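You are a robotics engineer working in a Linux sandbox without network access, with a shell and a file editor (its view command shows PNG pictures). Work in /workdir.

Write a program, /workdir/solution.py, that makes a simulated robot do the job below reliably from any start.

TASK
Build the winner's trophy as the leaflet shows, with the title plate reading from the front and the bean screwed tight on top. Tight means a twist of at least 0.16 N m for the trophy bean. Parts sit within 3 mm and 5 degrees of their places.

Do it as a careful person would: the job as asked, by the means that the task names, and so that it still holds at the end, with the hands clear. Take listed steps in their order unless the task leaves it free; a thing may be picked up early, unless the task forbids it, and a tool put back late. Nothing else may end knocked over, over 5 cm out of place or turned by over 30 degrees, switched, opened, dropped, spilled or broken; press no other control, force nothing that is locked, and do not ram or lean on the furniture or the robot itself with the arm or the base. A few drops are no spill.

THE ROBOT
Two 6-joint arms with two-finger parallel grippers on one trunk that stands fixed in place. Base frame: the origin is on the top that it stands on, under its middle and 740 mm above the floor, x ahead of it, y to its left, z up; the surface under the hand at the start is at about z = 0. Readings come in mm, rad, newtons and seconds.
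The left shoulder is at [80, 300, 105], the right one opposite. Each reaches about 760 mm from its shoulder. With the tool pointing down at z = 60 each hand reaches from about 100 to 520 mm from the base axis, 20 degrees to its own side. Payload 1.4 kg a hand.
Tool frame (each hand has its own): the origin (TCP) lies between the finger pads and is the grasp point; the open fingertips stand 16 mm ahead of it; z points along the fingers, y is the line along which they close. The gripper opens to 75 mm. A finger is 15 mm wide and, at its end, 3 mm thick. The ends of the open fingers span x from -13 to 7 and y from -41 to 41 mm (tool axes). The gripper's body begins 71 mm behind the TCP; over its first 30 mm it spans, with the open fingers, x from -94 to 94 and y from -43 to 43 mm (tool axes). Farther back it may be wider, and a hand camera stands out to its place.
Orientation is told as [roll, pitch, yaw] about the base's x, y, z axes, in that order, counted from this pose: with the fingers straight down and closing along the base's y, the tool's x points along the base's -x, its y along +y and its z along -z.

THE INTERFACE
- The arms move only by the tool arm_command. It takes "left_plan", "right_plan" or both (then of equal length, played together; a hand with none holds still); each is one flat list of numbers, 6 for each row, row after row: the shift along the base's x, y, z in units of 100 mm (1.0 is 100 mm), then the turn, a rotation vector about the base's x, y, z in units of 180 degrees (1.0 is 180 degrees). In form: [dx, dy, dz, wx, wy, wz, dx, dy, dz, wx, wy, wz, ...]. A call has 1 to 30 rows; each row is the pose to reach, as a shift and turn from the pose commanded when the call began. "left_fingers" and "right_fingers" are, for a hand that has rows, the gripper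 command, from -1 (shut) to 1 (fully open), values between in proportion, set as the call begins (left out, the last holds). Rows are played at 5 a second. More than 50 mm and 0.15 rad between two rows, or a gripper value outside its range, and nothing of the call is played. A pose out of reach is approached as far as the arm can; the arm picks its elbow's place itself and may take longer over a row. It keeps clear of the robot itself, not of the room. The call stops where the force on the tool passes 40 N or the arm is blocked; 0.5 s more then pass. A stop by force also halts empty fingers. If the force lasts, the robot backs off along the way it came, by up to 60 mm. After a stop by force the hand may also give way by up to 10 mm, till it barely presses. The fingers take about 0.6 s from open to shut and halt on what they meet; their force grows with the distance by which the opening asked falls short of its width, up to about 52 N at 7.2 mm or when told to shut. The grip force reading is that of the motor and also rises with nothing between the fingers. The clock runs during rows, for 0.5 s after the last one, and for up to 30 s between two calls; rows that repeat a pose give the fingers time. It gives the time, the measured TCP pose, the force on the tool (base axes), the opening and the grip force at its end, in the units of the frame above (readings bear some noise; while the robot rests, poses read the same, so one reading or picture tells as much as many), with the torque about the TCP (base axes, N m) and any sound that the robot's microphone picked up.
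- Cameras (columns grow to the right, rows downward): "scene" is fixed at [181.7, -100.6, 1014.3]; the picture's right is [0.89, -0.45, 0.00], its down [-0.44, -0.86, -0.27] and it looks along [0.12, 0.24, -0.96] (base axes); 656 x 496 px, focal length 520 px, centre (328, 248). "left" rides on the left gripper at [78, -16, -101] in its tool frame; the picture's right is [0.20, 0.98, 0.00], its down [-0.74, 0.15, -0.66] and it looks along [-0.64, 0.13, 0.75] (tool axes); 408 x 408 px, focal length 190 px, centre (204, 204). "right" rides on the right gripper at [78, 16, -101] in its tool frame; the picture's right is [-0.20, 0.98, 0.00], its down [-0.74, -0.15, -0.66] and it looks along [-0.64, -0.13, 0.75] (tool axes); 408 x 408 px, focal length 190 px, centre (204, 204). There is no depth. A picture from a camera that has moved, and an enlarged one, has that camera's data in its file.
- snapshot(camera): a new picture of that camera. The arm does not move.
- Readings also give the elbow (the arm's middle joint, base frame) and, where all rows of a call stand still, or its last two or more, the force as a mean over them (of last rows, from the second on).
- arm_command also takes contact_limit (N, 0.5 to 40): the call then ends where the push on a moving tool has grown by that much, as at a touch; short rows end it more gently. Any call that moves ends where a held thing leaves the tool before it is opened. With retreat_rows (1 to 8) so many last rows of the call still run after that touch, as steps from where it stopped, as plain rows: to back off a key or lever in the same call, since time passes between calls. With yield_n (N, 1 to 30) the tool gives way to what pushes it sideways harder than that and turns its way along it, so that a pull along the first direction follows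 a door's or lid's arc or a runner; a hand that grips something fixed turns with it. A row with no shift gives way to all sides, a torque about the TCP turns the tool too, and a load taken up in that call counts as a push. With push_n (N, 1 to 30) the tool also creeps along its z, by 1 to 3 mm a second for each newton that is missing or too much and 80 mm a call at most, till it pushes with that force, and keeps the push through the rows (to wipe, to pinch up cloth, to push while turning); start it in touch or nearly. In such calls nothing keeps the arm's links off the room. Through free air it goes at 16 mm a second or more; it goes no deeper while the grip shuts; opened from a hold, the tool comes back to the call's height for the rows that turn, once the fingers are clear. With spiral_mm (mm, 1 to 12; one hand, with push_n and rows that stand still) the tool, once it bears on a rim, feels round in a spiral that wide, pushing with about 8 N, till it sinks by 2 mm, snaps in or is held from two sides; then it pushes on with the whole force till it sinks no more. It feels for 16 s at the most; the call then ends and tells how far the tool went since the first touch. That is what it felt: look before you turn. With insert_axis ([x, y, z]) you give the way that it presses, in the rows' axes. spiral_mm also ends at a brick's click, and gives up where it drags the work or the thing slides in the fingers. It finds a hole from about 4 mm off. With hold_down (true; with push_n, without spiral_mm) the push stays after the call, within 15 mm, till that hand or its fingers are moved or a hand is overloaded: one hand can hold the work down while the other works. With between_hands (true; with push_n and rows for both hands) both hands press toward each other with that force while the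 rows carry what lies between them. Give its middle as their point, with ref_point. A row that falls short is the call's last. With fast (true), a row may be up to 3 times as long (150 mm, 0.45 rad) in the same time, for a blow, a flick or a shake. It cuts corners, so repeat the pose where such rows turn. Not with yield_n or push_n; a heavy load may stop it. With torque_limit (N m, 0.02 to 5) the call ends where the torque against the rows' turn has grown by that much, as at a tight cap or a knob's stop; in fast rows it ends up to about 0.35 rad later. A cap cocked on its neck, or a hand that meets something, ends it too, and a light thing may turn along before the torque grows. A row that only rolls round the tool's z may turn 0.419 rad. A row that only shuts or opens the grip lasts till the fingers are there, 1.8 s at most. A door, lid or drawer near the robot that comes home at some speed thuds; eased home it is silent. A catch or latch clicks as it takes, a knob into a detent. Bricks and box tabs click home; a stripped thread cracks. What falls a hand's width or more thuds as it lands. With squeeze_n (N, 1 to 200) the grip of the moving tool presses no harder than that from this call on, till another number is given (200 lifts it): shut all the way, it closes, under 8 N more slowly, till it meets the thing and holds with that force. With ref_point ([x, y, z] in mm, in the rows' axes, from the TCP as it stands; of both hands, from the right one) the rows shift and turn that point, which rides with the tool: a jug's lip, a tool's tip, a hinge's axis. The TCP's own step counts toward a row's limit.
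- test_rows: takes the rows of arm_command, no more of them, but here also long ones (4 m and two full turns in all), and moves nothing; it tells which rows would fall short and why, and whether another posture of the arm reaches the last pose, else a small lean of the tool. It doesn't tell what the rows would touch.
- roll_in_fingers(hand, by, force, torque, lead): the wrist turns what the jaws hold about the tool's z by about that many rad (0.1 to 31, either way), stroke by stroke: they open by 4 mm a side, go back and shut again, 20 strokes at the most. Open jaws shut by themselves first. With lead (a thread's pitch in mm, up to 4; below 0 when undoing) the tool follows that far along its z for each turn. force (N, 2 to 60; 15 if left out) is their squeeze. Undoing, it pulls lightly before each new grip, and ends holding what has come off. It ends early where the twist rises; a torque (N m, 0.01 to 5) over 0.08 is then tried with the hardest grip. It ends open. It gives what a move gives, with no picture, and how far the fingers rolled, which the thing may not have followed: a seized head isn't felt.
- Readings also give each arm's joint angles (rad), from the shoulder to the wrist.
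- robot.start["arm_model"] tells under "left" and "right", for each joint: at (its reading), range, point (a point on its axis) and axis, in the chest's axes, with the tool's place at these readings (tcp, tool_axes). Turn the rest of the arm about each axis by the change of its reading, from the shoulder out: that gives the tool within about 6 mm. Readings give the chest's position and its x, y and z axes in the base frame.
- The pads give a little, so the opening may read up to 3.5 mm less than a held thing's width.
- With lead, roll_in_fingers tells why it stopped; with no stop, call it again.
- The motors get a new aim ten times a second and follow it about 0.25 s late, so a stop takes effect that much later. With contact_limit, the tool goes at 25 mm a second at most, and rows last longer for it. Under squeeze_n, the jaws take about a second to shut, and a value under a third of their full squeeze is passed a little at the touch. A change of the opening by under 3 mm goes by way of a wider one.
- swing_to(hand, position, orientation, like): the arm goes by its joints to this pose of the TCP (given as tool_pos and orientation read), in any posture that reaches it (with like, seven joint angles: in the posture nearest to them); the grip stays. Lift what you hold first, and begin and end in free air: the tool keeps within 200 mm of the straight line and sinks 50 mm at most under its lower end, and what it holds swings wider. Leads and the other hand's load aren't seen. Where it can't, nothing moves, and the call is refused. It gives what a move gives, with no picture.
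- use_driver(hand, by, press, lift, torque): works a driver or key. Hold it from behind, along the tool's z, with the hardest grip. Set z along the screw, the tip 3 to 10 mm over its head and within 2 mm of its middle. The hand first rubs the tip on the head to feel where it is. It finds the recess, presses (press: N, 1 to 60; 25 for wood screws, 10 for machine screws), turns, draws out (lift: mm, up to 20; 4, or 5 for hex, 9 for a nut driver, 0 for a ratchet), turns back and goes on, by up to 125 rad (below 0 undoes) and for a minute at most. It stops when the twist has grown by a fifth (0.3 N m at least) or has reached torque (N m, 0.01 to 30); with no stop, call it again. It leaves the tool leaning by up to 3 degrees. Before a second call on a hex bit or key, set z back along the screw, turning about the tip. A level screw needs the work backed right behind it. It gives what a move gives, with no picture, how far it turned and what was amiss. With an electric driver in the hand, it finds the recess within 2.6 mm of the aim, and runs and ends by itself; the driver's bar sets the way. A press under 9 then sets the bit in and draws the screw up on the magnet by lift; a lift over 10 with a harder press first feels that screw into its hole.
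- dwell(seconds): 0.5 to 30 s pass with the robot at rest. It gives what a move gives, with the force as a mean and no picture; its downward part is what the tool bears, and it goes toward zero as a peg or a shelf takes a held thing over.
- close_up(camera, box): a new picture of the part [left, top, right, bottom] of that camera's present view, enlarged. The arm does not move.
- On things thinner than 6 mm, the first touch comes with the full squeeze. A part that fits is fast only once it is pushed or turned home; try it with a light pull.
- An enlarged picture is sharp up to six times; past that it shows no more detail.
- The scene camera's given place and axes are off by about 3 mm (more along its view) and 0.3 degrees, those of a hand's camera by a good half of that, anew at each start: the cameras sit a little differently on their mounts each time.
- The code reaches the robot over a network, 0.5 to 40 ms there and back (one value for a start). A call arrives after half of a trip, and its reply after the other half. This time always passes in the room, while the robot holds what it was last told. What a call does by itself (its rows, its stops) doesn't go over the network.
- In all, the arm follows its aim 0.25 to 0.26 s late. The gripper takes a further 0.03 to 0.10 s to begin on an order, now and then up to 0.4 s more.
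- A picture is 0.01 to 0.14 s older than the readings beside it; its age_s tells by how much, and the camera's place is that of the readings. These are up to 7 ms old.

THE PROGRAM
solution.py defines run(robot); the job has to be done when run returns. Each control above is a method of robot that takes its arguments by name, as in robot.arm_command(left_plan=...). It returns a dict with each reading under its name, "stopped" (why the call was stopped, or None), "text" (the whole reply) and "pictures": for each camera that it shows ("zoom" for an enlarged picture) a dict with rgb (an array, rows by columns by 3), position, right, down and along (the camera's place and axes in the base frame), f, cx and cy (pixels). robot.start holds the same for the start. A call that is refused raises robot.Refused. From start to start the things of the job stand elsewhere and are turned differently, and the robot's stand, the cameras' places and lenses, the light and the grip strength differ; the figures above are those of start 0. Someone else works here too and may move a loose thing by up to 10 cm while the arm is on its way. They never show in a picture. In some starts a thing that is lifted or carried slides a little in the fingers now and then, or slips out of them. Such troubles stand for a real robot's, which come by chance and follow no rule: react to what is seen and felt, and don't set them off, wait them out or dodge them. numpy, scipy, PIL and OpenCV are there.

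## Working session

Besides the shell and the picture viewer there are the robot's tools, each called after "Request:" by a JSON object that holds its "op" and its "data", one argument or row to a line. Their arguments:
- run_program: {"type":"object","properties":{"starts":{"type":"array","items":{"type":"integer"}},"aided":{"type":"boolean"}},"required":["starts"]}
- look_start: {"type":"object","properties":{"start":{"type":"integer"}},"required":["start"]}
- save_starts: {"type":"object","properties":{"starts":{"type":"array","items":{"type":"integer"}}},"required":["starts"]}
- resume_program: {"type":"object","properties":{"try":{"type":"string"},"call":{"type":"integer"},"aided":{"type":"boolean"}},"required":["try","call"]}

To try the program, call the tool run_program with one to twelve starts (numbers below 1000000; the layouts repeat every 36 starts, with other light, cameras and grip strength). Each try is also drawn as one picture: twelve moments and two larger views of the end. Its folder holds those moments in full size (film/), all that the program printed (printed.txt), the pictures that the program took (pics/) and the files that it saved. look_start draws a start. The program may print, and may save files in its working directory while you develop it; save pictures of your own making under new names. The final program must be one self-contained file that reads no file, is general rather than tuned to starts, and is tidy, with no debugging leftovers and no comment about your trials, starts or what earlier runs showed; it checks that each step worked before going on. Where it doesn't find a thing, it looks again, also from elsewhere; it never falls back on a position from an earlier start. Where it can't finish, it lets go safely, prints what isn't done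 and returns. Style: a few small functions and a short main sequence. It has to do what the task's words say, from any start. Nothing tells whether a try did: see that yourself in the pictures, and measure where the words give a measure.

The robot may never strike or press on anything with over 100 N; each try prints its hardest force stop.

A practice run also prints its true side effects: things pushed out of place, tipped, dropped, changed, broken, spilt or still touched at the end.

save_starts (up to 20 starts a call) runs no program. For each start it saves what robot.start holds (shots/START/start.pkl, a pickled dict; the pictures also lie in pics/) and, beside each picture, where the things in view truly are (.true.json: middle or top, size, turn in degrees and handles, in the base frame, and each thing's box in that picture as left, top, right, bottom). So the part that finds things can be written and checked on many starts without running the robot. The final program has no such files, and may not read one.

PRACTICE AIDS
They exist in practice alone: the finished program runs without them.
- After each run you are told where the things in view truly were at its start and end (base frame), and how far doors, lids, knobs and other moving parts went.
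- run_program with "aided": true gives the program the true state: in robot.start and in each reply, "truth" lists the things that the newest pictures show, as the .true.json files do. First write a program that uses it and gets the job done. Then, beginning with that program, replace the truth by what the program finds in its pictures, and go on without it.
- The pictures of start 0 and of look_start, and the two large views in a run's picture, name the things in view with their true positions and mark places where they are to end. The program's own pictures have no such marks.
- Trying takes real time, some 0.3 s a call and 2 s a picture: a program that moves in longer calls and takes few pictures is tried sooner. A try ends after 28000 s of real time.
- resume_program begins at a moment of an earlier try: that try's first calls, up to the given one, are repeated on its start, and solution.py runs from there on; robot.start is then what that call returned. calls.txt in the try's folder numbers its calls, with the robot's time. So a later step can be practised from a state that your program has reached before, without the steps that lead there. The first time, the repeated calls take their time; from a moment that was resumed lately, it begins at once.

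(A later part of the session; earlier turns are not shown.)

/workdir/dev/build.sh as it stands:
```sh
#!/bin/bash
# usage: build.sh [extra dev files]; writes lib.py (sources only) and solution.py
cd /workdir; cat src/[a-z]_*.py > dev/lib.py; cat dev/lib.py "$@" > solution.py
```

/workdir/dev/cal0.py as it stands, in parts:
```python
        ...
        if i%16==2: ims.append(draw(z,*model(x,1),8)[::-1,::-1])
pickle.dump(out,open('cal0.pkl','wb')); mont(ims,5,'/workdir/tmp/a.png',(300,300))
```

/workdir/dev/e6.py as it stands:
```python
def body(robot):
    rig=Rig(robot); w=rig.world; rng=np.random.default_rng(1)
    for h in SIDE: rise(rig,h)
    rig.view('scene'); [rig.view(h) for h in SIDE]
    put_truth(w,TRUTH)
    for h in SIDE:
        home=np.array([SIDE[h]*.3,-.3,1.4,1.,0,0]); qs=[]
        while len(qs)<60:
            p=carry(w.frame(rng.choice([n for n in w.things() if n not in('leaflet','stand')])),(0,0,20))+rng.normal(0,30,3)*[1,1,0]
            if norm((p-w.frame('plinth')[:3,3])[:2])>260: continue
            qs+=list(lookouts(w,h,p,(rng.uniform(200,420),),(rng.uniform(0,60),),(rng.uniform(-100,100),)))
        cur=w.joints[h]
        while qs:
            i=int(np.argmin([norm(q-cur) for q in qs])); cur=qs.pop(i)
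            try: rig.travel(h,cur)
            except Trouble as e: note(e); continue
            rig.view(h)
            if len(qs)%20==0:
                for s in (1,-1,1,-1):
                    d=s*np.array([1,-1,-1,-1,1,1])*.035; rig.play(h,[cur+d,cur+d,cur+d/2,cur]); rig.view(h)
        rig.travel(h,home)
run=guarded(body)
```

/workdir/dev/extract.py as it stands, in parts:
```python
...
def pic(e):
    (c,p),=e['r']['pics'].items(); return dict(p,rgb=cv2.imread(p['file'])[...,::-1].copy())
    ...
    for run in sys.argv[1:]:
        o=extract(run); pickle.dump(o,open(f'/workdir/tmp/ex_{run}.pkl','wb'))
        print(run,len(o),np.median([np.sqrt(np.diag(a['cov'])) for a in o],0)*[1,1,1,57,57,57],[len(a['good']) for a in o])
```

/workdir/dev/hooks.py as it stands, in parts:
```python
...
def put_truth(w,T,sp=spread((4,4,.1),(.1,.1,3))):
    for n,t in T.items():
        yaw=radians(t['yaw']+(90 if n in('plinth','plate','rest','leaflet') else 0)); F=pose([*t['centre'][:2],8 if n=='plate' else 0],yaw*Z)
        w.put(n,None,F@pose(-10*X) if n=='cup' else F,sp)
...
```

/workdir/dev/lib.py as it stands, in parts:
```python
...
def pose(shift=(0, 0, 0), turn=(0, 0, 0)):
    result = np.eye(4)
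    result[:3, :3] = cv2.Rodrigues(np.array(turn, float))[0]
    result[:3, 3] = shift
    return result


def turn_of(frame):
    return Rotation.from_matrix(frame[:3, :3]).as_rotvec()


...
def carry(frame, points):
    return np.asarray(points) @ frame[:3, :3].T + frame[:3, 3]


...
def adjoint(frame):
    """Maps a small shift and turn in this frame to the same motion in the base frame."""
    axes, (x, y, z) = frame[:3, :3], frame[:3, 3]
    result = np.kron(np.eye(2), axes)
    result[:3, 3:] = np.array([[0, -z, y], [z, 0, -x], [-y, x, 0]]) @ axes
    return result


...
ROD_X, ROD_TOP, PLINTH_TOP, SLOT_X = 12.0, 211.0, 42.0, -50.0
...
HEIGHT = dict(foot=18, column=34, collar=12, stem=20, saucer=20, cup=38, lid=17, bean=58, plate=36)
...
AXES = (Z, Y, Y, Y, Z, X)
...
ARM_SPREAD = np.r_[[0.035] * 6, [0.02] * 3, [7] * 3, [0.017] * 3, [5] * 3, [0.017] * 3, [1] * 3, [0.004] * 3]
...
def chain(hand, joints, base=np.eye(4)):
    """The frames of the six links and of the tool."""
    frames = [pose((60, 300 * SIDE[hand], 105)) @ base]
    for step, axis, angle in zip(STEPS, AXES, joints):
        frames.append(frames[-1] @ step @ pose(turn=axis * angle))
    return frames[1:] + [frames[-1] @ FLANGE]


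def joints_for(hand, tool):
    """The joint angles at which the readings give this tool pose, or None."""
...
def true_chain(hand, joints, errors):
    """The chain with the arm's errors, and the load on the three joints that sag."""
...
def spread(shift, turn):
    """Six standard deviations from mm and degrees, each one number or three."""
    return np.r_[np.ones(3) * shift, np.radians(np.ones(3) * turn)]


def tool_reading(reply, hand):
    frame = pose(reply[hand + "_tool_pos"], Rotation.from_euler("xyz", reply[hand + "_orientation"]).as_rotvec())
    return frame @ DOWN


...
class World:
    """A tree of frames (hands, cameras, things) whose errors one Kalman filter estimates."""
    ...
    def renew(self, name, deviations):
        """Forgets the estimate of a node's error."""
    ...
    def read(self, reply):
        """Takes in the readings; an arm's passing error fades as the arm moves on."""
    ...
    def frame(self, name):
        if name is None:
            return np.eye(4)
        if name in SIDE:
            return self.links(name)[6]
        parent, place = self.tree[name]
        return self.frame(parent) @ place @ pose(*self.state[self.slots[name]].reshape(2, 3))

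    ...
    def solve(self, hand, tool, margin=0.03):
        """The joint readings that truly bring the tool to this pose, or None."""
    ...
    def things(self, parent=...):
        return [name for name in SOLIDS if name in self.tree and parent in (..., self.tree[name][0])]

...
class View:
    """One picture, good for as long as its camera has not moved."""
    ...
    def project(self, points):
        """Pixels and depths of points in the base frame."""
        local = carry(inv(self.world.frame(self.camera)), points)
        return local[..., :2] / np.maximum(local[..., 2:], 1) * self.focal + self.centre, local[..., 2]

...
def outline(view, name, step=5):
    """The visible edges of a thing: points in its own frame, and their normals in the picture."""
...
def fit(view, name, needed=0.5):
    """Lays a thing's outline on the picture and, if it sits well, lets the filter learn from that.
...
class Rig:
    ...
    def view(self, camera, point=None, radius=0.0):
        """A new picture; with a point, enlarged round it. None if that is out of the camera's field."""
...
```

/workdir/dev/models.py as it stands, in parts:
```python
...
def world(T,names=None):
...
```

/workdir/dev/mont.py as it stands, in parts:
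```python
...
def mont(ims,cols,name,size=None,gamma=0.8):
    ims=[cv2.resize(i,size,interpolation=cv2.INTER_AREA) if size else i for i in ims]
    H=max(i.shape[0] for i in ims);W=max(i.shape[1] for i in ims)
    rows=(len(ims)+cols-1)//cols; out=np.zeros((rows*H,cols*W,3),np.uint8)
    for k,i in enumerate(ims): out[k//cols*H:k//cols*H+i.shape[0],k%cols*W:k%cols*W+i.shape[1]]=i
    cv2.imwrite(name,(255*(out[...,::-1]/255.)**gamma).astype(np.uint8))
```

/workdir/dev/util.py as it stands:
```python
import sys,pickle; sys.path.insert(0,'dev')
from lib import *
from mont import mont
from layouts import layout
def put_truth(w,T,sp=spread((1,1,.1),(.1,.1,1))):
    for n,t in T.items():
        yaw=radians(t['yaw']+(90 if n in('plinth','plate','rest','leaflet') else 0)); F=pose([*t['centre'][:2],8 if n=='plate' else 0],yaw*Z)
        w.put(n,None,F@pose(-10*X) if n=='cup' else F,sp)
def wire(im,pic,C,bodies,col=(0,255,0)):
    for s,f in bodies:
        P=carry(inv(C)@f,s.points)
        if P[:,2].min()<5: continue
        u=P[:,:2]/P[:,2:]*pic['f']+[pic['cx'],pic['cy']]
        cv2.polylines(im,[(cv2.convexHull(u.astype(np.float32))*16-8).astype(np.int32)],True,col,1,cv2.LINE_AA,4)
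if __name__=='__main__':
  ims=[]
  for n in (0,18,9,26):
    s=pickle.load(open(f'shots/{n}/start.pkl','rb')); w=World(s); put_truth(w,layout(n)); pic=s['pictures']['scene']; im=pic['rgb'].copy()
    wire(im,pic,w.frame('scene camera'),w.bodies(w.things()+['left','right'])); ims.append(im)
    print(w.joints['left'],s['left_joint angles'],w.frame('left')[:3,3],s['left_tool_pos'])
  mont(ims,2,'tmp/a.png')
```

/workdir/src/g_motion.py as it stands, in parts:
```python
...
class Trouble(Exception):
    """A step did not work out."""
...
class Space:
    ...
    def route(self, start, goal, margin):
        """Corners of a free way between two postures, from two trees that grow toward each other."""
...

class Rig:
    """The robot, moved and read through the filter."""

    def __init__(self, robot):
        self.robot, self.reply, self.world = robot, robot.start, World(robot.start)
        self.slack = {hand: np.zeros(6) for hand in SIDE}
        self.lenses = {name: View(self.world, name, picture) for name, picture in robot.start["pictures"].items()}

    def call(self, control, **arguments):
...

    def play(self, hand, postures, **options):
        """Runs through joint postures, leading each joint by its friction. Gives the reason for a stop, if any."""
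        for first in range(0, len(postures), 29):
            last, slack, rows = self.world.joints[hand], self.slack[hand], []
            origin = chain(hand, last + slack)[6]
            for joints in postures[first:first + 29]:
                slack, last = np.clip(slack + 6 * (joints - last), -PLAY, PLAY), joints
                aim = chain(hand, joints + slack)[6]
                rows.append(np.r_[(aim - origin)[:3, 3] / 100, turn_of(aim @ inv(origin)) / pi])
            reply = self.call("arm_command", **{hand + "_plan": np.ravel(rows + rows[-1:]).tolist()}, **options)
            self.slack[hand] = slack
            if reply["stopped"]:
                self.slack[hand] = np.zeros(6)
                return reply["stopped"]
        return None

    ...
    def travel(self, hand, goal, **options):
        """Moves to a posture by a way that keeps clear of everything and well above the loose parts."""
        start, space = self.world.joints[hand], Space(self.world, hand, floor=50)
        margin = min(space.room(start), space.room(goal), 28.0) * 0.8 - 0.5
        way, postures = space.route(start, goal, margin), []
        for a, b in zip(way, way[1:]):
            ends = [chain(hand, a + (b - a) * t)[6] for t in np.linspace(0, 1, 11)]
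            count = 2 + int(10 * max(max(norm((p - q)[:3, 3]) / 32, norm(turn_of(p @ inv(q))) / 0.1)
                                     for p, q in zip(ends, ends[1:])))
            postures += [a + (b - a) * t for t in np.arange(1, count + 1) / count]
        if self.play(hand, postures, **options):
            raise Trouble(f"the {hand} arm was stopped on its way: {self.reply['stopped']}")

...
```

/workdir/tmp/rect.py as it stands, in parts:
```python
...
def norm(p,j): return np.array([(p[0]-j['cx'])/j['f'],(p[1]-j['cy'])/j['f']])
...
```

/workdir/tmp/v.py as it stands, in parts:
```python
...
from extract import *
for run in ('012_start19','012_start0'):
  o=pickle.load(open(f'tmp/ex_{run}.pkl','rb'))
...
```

```bash
cd /workdir; python3 - <<'E'
s=open('src/g_motion.py').read()
a=s.index("        way, postures = space.route"); b=s.index("            raise Trouble(f\"the {hand} arm was stopped")
s=s[:a]+"        if self.play(hand, space.route(start, goal, margin)[1:], **options):\n"+s[b:]
s=s.replace("""        for first in range(0, len(postures), 29):
""","""        postures = [joints for a, b in zip([self.world.joints[hand], *way], way) for joints in in_steps(hand, a, b)]
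        for first in range(0, len(postures), 29):
""").replace("def play(self, hand, postures, **options)","def play(self, hand, way, **options)")
s=s.replace("class Rig:",'''def in_steps(hand, start, end):
    """Postures from start (left out) to end, each within one row of the one before."""
    tools = [chain(hand, start + (end - start) * t)[6] for t in np.linspace(0, 1, 6)]
    pace = max(max(norm((a - b)[:3, 3]) / 32, norm(turn_of(a @ inv(b))) / 0.09) for a, b in zip(tools, tools[1:]))
    count = int(5 * pace) + 1
    return [start + (end - start) * t for t in np.arange(1, count + 1) / count]


class Rig:''')
open('src/g_motion.py','w').write(s)
E
dev/build.sh dev/hooks.py dev/e6.py
```

```text
(no output)
```

Request:
{"op": "run_program", "data": {
  "starts": [19,14],
  "aided": true
}}

```text
start 19: the program ran to its end; ended at 310 s after 296 calls; force stops 0; side effects: none; picture: runs/014_start19/film.png
truly, at the start (base frame, mm): title plate middle [350.0, 213.0, 26.0], turned -66.0 degrees; trophy foot middle [201.0, -209.0, 9.0], turned 7.0 degrees; trophy column middle [406.0, 124.0, 17.0], turned -90.0 degrees; trophy collar middle [414.0, -159.0, 6.0], turned 60.0 degrees; trophy stem middle [239.0, 127.0, 10.0], turned 127.0 degrees; trophy saucer middle [403.0, 19.0, 10.0], turned 8.0 degrees; trophy cup middle [206.0, 232.0, 19.0], turned 148.0 degrees; trophy lid middle [357.0, -360.0, 9.0], turned 175.0 degrees; trophy bean middle [316.0, -212.0, 29.0], turned -118.0 degrees; plate rest middle [350.0, 213.0, 9.0], turned -66.0 degrees; leaflet middle [603.0, 46.0, 133.0], turned -93.0 degrees; trophy plinth middle [240.0, 0.0, 105.0], turned -90.0 degrees
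truly, at the end (base frame, mm): title plate middle [350.0, 213.0, 26.0], turned -66.0 degrees; trophy foot middle [201.0, -209.0, 9.0], turned 7.0 degrees; trophy column middle [406.0, 124.0, 17.0], turned -90.0 degrees; trophy collar middle [414.0, -159.0, 6.0], turned 60.0 degrees; trophy stem middle [239.0, 127.0, 10.0], turned 127.0 degrees; trophy saucer middle [403.0, 19.0, 10.0], turned 8.0 degrees; trophy cup middle [206.0, 232.0, 19.0], turned 148.0 degrees; trophy lid middle [357.0, -360.0, 9.0], turned 175.0 degrees; trophy bean middle [316.0, -212.0, 29.0], turned -118.0 degrees; plate rest middle [350.0, 213.0, 9.0], turned -66.0 degrees

start 14: the program ran to its end; ended at 297 s after 296 calls; force stops 0; side effects: none; picture: runs/014_start14/film.png
truly, at the start (base frame, mm): title plate middle [400.0, 223.0, 26.0], turned -107.0 degrees; trophy foot middle [356.0, -234.0, 9.0], turned -57.0 degrees; trophy column middle [393.0, -84.0, 17.0], turned 42.0 degrees; trophy collar middle [415.0, 121.0, 6.0], turned -31.0 degrees; trophy stem middle [305.0, 192.0, 10.0], turned 91.0 degrees; trophy saucer middle [157.0, -87.0, 10.0], turned 154.0 degrees; trophy cup middle [207.0, 181.0, 19.0], turned -4.0 degrees; trophy lid middle [138.0, -384.0, 9.0], turned 173.0 degrees; trophy bean middle [256.0, -132.0, 29.0], turned -24.0 degrees; plate rest middle [400.0, 223.0, 9.0], turned -107.0 degrees; trophy plinth middle [290.0, 50.0, 105.0], turned -90.0 degrees; leaflet middle [647.0, 107.0, 133.0], turned -94.0 degrees
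truly, at the end (base frame, mm): title plate middle [400.0, 223.0, 26.0], turned -107.0 degrees; trophy foot middle [356.0, -234.0, 9.0], turned -57.0 degrees; trophy column middle [393.0, -84.0, 17.0], turned 42.0 degrees; trophy collar middle [415.0, 121.0, 6.0], turned -31.0 degrees; trophy stem middle [305.0, 192.0, 10.0], turned 91.0 degrees; trophy saucer middle [157.0, -87.0, 10.0], turned 154.0 degrees; trophy cup middle [207.0, 181.0, 19.0], turned -4.0 degrees; trophy lid middle [138.0, -384.0, 9.0], turned 173.0 degrees; trophy bean middle [256.0, -132.0, 29.0], turned -24.0 degrees; plate rest middle [400.0, 223.0, 9.0], turned -107.0 degrees
```

```bash
cd /workdir; export OMP_NUM_THREADS=1; (python3 dev/extract.py 014_start14 & python3 dev/extract.py 014_start19; wait) | cut -c1-120; cat > dev/cal3.py <<'E'
import sys; sys.path.insert(0,'/workdir/dev')
from extract import *
def data(runs,h,mn=3):
    o=[a for r in runs for a in pickle.load(open(f'/workdir/tmp/ex_{r}.pkl','rb')) if a['h']==h and len(a['good'])>=mn]
    for a in o:
        a['F']=chain(h,a['q']); N=a['F'][6]; d=inv(N)@a['true']; a['e']=np.r_[d[:3,3],turn_of(d)]
    return o
SETS=[(('014_start19','012_start19'),'left'),(('014_start19','012_start19'),'right'),(('014_start14',),'left'),(('014_start14',),'right')]
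def basis(a,kinds):
    F=a['F']; Ai=inv(adjoint(F[6])); q=a['q']; H=Ai@np.array([adjoint(f)[:,3:]@ax for f,ax in zip(F,AXES)]).T; B=[]
    load=true_chain(a['h'],q,np.zeros(27))[1]
    for k in kinds:
        if k=='q': B.append(H*.035)
        if k=='sag': B.append(H[:,1:4]*load*.02)
        if k=='base': B.append(Ai@adjoint(pose(F[0][:3,3]))*spread(7,1))
        if k=='tool': B.append(np.diag(spread(5,1)))
        if k=='dh': B+= [Ai@adjoint(f)*spread(2,1) for f in F[:6]]
        if k=='gain': B.append(H*q*.02)
        if k=='sin': B+=[H*np.sin(q)*.02,H*np.cos(q)*.02]
        if k=='rq': B.append(H*.035*np.r_[0,0,0,1,1,1][:,None])
        if k=='rsag': B.append(H[:,1:4]*load*.02*np.r_[0,0,0,1,1,1][:,None])
        if k=='rsin': B+=[H*f(q)*.02*np.r_[0,0,0,1,1,1][:,None] for f in(np.sin,np.cos)]
        if k=='xyz':
            R=np.kron(np.eye(2),F[6][:3,:3].T)*spread(5,1.5); B+=[R*v for v in (1,*(F[6][:3,3]-[250,0,150])/200)]
        if k=='xyz2':
            R=np.kron(np.eye(2),F[6][:3,:3].T)*spread(2,.6); p=(F[6][:3,3]-[250,0,150])/200; B+=[R*p[i]*p[j] for i in range(3) for j in range(i+1)]
        if k=='lin':
            R=np.kron(np.eye(2),F[6][:3,:3].T)*spread(4,1); B+=[R*v for v in (1,*(q-[0,0,1.7,1,0,0]))]
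    return np.hstack(B)
if __name__=='__main__':
  for kinds in (['q','sag','base','tool'],['q','sag','base','tool','dh'],['q','sag','base','tool','gain'],['q','sag','base','tool','sin'],['q','sag','base','tool','dh','sin'],['tool','xyz'],['tool','xyz','xyz2'],['tool','lin'],['q','sag','base','tool','rq','rsag'],['q','sag','base','tool','xyz'],['q','sag','base','tool','lin']):
    print(kinds)
    for runs,h in SETS:
        o=data(runs,h); B=np.array([basis(a,kinds) for a in o]); e=np.array([a['e'] for a in o]); W=1/spread(.8,.2); w=np.ones(len(o))
        for it in range(4):
            A=(B*W[:,None]*w[:,None,None]).reshape(-1,B.shape[2]); x=np.linalg.solve(A.T@A+np.eye(A.shape[1]),A.T@(e*W*w[:,None]).ravel()); r=e-B@x; n=norm(r*W,axis=1); w=1/np.sqrt(1+(n/(2*np.median(n)))**4)
        print('   ',h,len(o),B.shape[2],1.48*np.median(np.abs(r),0)*[1,1,1,57.3,57.3,57.3])
E
python3 dev/cal3.py
```

```text
014_start14 144 [0.42 0.48 0.56 0.13 0.12 0.08] [4, 6, 7, 6, 6, 6, 7, 8, 6, 7, 8, 8, 6, 8, 6, 5, 5, 5, 5, 5, 5, 5, 5, 5,
014_start19 144 [0.38 0.49 0.53 0.12 0.1  0.08] [6, 6, 6, 6, 3, 3, 7, 8, 8, 7, 6, 4, 3, 4, 5, 5, 6, 6, 2, 6, 6, 6, 6, 6,
['q', 'sag', 'base', 'tool']
    left 85 21 [0.94 1.   0.97 0.3  0.25 0.23]
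    right 86 21 [1.04 0.85 1.03 0.21 0.33 0.27]
    left 70 21 [0.93 1.   1.05 0.19 0.27 0.27]
    right 70 21 [0.95 1.06 1.   0.25 0.2  0.21]
['q', 'sag', 'base', 'tool', 'dh']
    left 85 57 [0.93 0.94 0.91 0.27 0.23 0.18]
    right 86 57 [1.08 0.97 1.09 0.22 0.29 0.19]
    left 70 57 [0.89 1.16 1.07 0.16 0.24 0.22]
    right 70 57 [1.06 1.16 0.71 0.2  0.23 0.17]
['q', 'sag', 'base', 'tool', 'gain']
    left 85 27 [0.92 0.97 0.93 0.27 0.24 0.2 ]
    right 86 27 [1.07 0.97 0.93 0.22 0.28 0.18]
    left 70 27 [0.93 1.05 1.07 0.16 0.23 0.25]
    right 70 27 [1.01 1.05 0.91 0.19 0.25 0.2 ]
['q', 'sag', 'base', 'tool', 'sin']
    left 85 33 [0.97 0.98 0.96 0.27 0.24 0.21]
    right 86 33 [1.04 0.94 1.04 0.21 0.27 0.18]
    left 70 33 [0.96 1.01 1.08 0.16 0.25 0.26]
    right 70 33 [1.03 1.02 0.94 0.19 0.25 0.19]
['q', 'sag', 'base', 'tool', 'dh', 'sin']
    left 85 69 [0.95 1.01 0.91 0.28 0.25 0.16]
    right 86 69 [1.08 0.93 1.03 0.19 0.23 0.16]
    left 70 69 [0.7  1.16 0.99 0.15 0.23 0.22]
    right 70 69 [1.02 1.15 0.67 0.18 0.24 0.18]
['tool', 'xyz']
    left 85 30 [1.26 1.48 1.91 0.44 0.28 0.29]
    right 86 30 [1.51 1.72 1.61 0.52 0.37 0.57]
    left 70 30 [0.96 1.09 1.34 0.24 0.27 0.26]
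    right 70 30 [1.56 1.4  1.74 0.3  0.36 0.37]
['tool', 'xyz', 'xyz2']
    left 85 66 [1.09 1.31 1.5  0.34 0.2  0.3 ]
    right 86 66 [0.94 1.17 1.35 0.52 0.3  0.47]
    left 70 66 [0.92 0.92 1.03 0.15 0.23 0.23]
    right 70 66 [1.55 1.23 1.46 0.29 0.24 0.36]
['tool', 'lin']
    left 85 48 [1.07 1.22 1.21 0.33 0.32 0.23]
    right 86 48 [1.16 1.63 1.   0.24 0.22 0.16]
    left 70 48 [0.86 1.2  1.35 0.16 0.21 0.21]
    right 70 48 [1.18 1.12 0.8  0.2  0.31 0.16]
['q', 'sag', 'base', 'tool', 'rq', 'rsag']
    left 85 30 [0.94 0.93 1.04 0.26 0.22 0.22]
    right 86 30 [1.08 0.92 1.01 0.21 0.28 0.21]
    left 70 30 [0.89 1.1  1.15 0.19 0.28 0.25]
    right 70 30 [1.04 1.08 0.74 0.22 0.23 0.19]
['q', 'sag', 'base', 'tool', 'xyz']
    left 85 45 [0.89 1.04 0.85 0.28 0.24 0.2 ]
    right 86 45 [0.97 0.86 1.04 0.2  0.2  0.2 ]
    left 70 45 [0.77 1.16 0.96 0.18 0.27 0.22]
    right 70 45 [1.06 0.99 0.62 0.21 0.21 0.19]
['q', 'sag', 'base', 'tool', 'lin']
    left 85 63 [0.85 0.99 0.9  0.28 0.22 0.24]
    right 86 63 [0.81 0.94 0.81 0.18 0.21 0.18]
    left 70 63 [0.62 1.15 0.83 0.16 0.25 0.23]
    right 70 63 [1.07 0.93 0.61 0.16 0.26 0.17]
```

```bash
cd /workdir; cat > dev/cal4.py <<'E'
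from cal3 import *
def slackinfo(run,h):
    # last direction of each joint from the commanded rows
    D=load(run); out={}; s=np.zeros(6); q=joints_for(h,tool_reading(D['start'],h))
    for e in D['log']:
        if e['control']=='arm_command' and h+'_plan' in e['args']:
            T0=chain(h,q)[6]; p=q
            for row in np.reshape(e['args'][h+'_plan'],(-1,6)):
                T=pose(turn=row[3:]*pi)@T0; T[:3,3]=T0[:3,3]+row[:3]*100; k=joints_for(h,T)
                if k is not None: s=np.clip(s+(k-p)/.015,-1,1); p=k
            q=joints_for(h,tool_reading(e['r'],h))
        out[e['n']]=s.copy()
    return out
for runs,h in SETS:
    o=data(runs,h); S={r:slackinfo(r,h) for r in runs}
    for use in (0,1):
        B=[]
        for a in o:
            b=basis(a,['q','sag','base','tool']); B.append(np.hstack([b*3,b[:,:6]/.035*.01*S[a['run']][a['n']]*use]))
        B=np.array(B); e=np.array([a['e'] for a in o]); W=1/spread(.8,.2); w=np.ones(len(o))
        for it in range(4):
            A=(B*W[:,None]*w[:,None,None]).reshape(-1,B.shape[2]); x=np.linalg.solve(A.T@A+np.eye(A.shape[1]),A.T@(e*W*w[:,None]).ravel()); r=e-B@x; n=norm(r*W,axis=1); w=1/np.sqrt(1+(n/(2*np.median(n)))**4)
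        print(h,1.48*np.median(np.abs(r),0)*[1,1,1,57.3,57.3,57.3])
    print('   q',x[:6]*6,'sag',x[6:9]*3,'base',x[9:12]*21,x[12:15]*3,'\n   tool',x[15:18]*15,x[18:21]*3,'backlash mrad',x[21:]*10)
    for i in range(len(o)-4):
        if all(norm(o[i+k]['q']-o[i+1]['q'])<.04 for k in range(1,5)) and (i+5>=len(o) or norm(o[i+5]['q']-o[i+1]['q'])>.04):
            print('   rep',*[(e[i+k]-e[i+4])*[1,1,1,57.3,57.3,57.3] for k in range(1,4)])
E
cd dev; python3 cal4.py
```

```text
left [0.94 0.99 0.97 0.3  0.25 0.23]
left [0.86 1.01 0.99 0.26 0.25 0.15]
   q [ 0.14  0.24  0.3  -2.93 -1.   -1.64] sag [0.4  0.55 0.1 ] base [-8.7   3.79  2.38] [ 0.04 -1.23  0.04] 
   tool [-0.45 -2.17 -0.94] [-0.17  0.4  -0.34] backlash mrad [-2.26 -0.93 -0.11  0.   -1.37 -0.45]
   rep [ 0.27 -0.05 -0.13  0.07  0.01  0.03] [ 0.07  0.06  0.15  0.06 -0.02 -0.06] [ 2.81 -2.51 -0.41  0.14  0.07  0.34]
   rep [-2.73  2.35  0.71 -0.27 -0.03 -0.37] [ 0.01 -0.22  0.15 -0.19  0.07  0.02] [-2.8   2.29  0.56 -0.33 -0.01 -0.32]
   rep [-0.21  2.32 -1.85 -0.6   0.01 -0.31] [ 0.01  0.07 -0.09  0.    0.07  0.08] [-0.35  1.24 -1.65 -0.52 -0.   -0.18]
   rep [-1.4   1.51  0.51 -0.51 -0.03 -0.38] [ 0.22 -0.16  0.33 -0.   -0.04  0.16] [-1.62  1.9   1.41 -0.46 -0.06 -0.44]
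right [1.04 0.85 1.03 0.21 0.33 0.27]
right [0.93 0.69 0.96 0.19 0.29 0.16]
   q [ 0.64  0.26 -0.18 -0.41 -2.7   0.49] sag [0.35 0.26 0.41] base [-1.65  1.7  -1.73] [ 0.28 -0.9   0.16] 
   tool [ 0.46  1.74 -0.46] [-0.03  0.55  0.07] backlash mrad [-2.63 -0.6  -0.35 -0.42 -1.31 -1.22]
   rep [-2.1   2.03  0.35 -0.14 -0.29 -0.2 ] [ 0.44 -0.28 -0.18  0.    0.02  0.01] [-2.04  2.38 -0.08 -0.   -0.2  -0.17]
   rep [ 1.64  0.3  -1.93 -0.34  0.15 -0.11] [-0.15 -0.53 -0.07  0.09  0.04 -0.11] [ 2.12  0.72 -1.39 -0.28 -0.07 -0.08]
   rep [-0.17  1.08 -0.87 -0.22  0.17  0.06] [-0.05 -0.65  0.13  0.11  0.07 -0.01] [-0.17  0.95 -0.78 -0.26  0.22  0.02]
left [0.93 1.   1.04 0.19 0.27 0.27]
left [0.71 0.47 0.96 0.17 0.22 0.15]
   q [ 0.03  0.33 -0.61  0.91 -0.1  -0.23] sag [0.24 0.09 0.32] base [ 1.42  1.03 -0.76] [ 0.11 -0.58  0.01] 
   tool [ 0.02 -0.87 -1.07] [ 0.12  0.27 -0.03] backlash mrad [-3.07 -1.01 -0.15 -0.59 -1.11  0.23]
   rep [ 0.74  2.8  -1.55 -0.27 -0.03 -0.2 ] [-0.21 -0.82  0.89  0.12 -0.1   0.05] [ 2.5   0.64 -0.46 -0.47 -0.39 -0.63]
   rep [-0.06  3.67 -2.73  0.18 -0.3  -0.08] [-0.27  0.18 -0.85  0.2   0.07  0.15] [-0.34  3.1  -2.05 -0.   -0.22 -0.23]
   rep [-0.82  1.41 -0.33  0.01 -0.43 -0.46] [-0.37 -0.61  0.16 -0.13  0.13 -0.03] [-1.33  1.85  0.39 -0.04 -0.14 -0.31]
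right [0.95 1.07 1.01 0.25 0.2  0.21]
right [0.67 0.78 0.79 0.17 0.22 0.16]
   q [ 0.38 -0.44  0.13  1.37 -1.72  0.69] sag [ 0.22 -0.01  0.31] base [ 5.71  0.93 -2.77] [ 0.   -0.15  0.1 ] 
   tool [ 0.11 -1.57 -3.4 ] [-0.01  0.14  0.22] backlash mrad [-2.8  -0.68 -0.33 -0.59 -1.29 -1.45]
   rep [-2.35 -0.09  0.42 -0.01 -0.21 -0.09] [ 0.13 -0.24  0.05 -0.06 -0.    0.01] [-2.04  0.45 -0.49 -0.05 -0.17 -0.2 ]
   rep [-2.08  0.73 -3.4  -0.52  0.92 -0.05] [-3.1  -0.5  -3.52 -0.21  1.11  0.05] [-2.12  0.69 -3.51 -0.53  0.79 -0.03]
   rep [-2.38  0.69 -0.38  0.33  0.11 -0.07] [ 0.22  0.17 -0.25 -0.05 -0.03  0.06] [-1.35 -0.69 -0.61  0.09 -0.29 -0.19]
```

```bash
cd /workdir; cat > dev/zooms.py <<'E'
from extract import *
def zooms(run):
    """yields (world, view, truth, entry) for every hand picture, with the hand at its extracted pose"""
    D=load(run); ex={a['n']:a for a in pickle.load(open(f'/workdir/tmp/ex_{run}.pkl','rb'))}; T={t['name'].split()[-1]:t for t in D['start']['truth']}; groups=[]
    for e in D['log']:
        for t in e['r'].get('truth') or []: T[t['name'].split()[-1]]=t
        if e['control']=='arm_command': groups.append([])
        elif e['r']['pics'] and e['args']['camera']!='scene' and groups: groups[-1].append((e,dict(T)))
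    for g in groups:
        a=[ex[e['n']] for e,_ in g if e['n'] in ex]
        if not a or len(a[0]['good'])<3: continue
        a=a[0]; h=a['h']
        for e,T in g:
            w=World(D['start']); w.read(e['read']); put_truth(w,T,spread((.5,.5,.05),(.05,.05,.5))); w.state[:]=0
            w.renew(h,np.r_[np.zeros(len(ARM_SPREAD)-6),spread(.5,.1)]); w.renew(h+' camera',np.zeros(6)); d=inv(w.frame(h))@a['true']; w.state[w.slots[h][-6:]]=np.r_[d[:3,3],turn_of(d)]
            v=View(w,h,pic(e)); yield w,v,e
def subject(w,v):
    best=min((n for n in w.things() if n not in('stand','leaflet','rest')),key=lambda n:min(norm(v.project(carry(w.frame(n),s))[0]-204) for s in ([(ROD_X,0,200),(SLOT_X,0,46),(0,0,105)] if n=='plinth' else [(0,0,HEIGHT[n]/2)])))
    return best
def overlay(view,names,step=10):
    im=view.rgb.copy()
    for n in names:
        sp,_=outline(view,n,step)
        for p in view.project(carry(view.world.frame(n),sp))[0]: cv2.circle(im,(int(p[0]*16-8),int(p[1]*16-8)),14,(0,255,0),-1,cv2.LINE_AA,4)
    return im
if __name__=='__main__':
    S={}
    for run in ('012_start0','012_start19','012_start28'):
        for w,v,e in zooms(run):
            if v.focal<450: continue
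            n=subject(w,v); s=fit(v,n); key=n+('tip' if n=='plinth' and v.focal>1000 else '')
            if s: S.setdefault(key,[]).append((s,overlay(v,[n])[::-1,::-1]))
    print({k:np.round([s for s,_ in L],2).tolist() for k,L in S.items()})
    ims=[im for k,L in S.items() for s,im in (L[0],L[-1])]
    mont(ims[:12],4,'/workdir/tmp/a.png'); mont(ims[12:],4,'/workdir/tmp/b.png')
E
cd dev; python3 zooms.py
```

```text
{'plinthtip': [0.84, 0.87, 1.0, 0.96, 0.96, 0.95, 0.78, 0.98, 0.93, 0.97, 0.91, 0.79, 0.97, 0.91, 0.87, 0.74, 0.97, 0.96, 0.97, 0.98, 0.98, 0.94, 0.94], 'plinth': [0.74, 0.93, 0.92, 0.89, 0.92, 0.91, 0.94, 0.78, 0.78, 0.86, 0.85, 0.86, 0.94, 0.9, 0.86, 0.81, 0.91, 0.84, 0.89, 0.95, 0.87, 0.89, 0.92], 'lid': [0.69, 1.0, 0.75, 0.64, 0.71, 0.81], 'column': [0.97, 0.99, 0.99, 0.93], 'stem': [0.97, 1.0, 0.97, 1.0, 1.0, 0.97, 0.99], 'saucer': [0.79, 0.8, 0.97, 0.97, 0.72, 0.96, 0.85, 0.92, 0.96], 'cup': [0.86, 0.85, 0.83, 0.81, 0.9], 'collar': [0.96, 0.78, 0.97, 0.93, 0.94], 'bean': [0.78, 0.77, 0.85, 0.85, 1.0], 'plate': [0.96, 0.9, 0.67, 0.96], 'foot': [0.95, 0.98, 0.95]}
```

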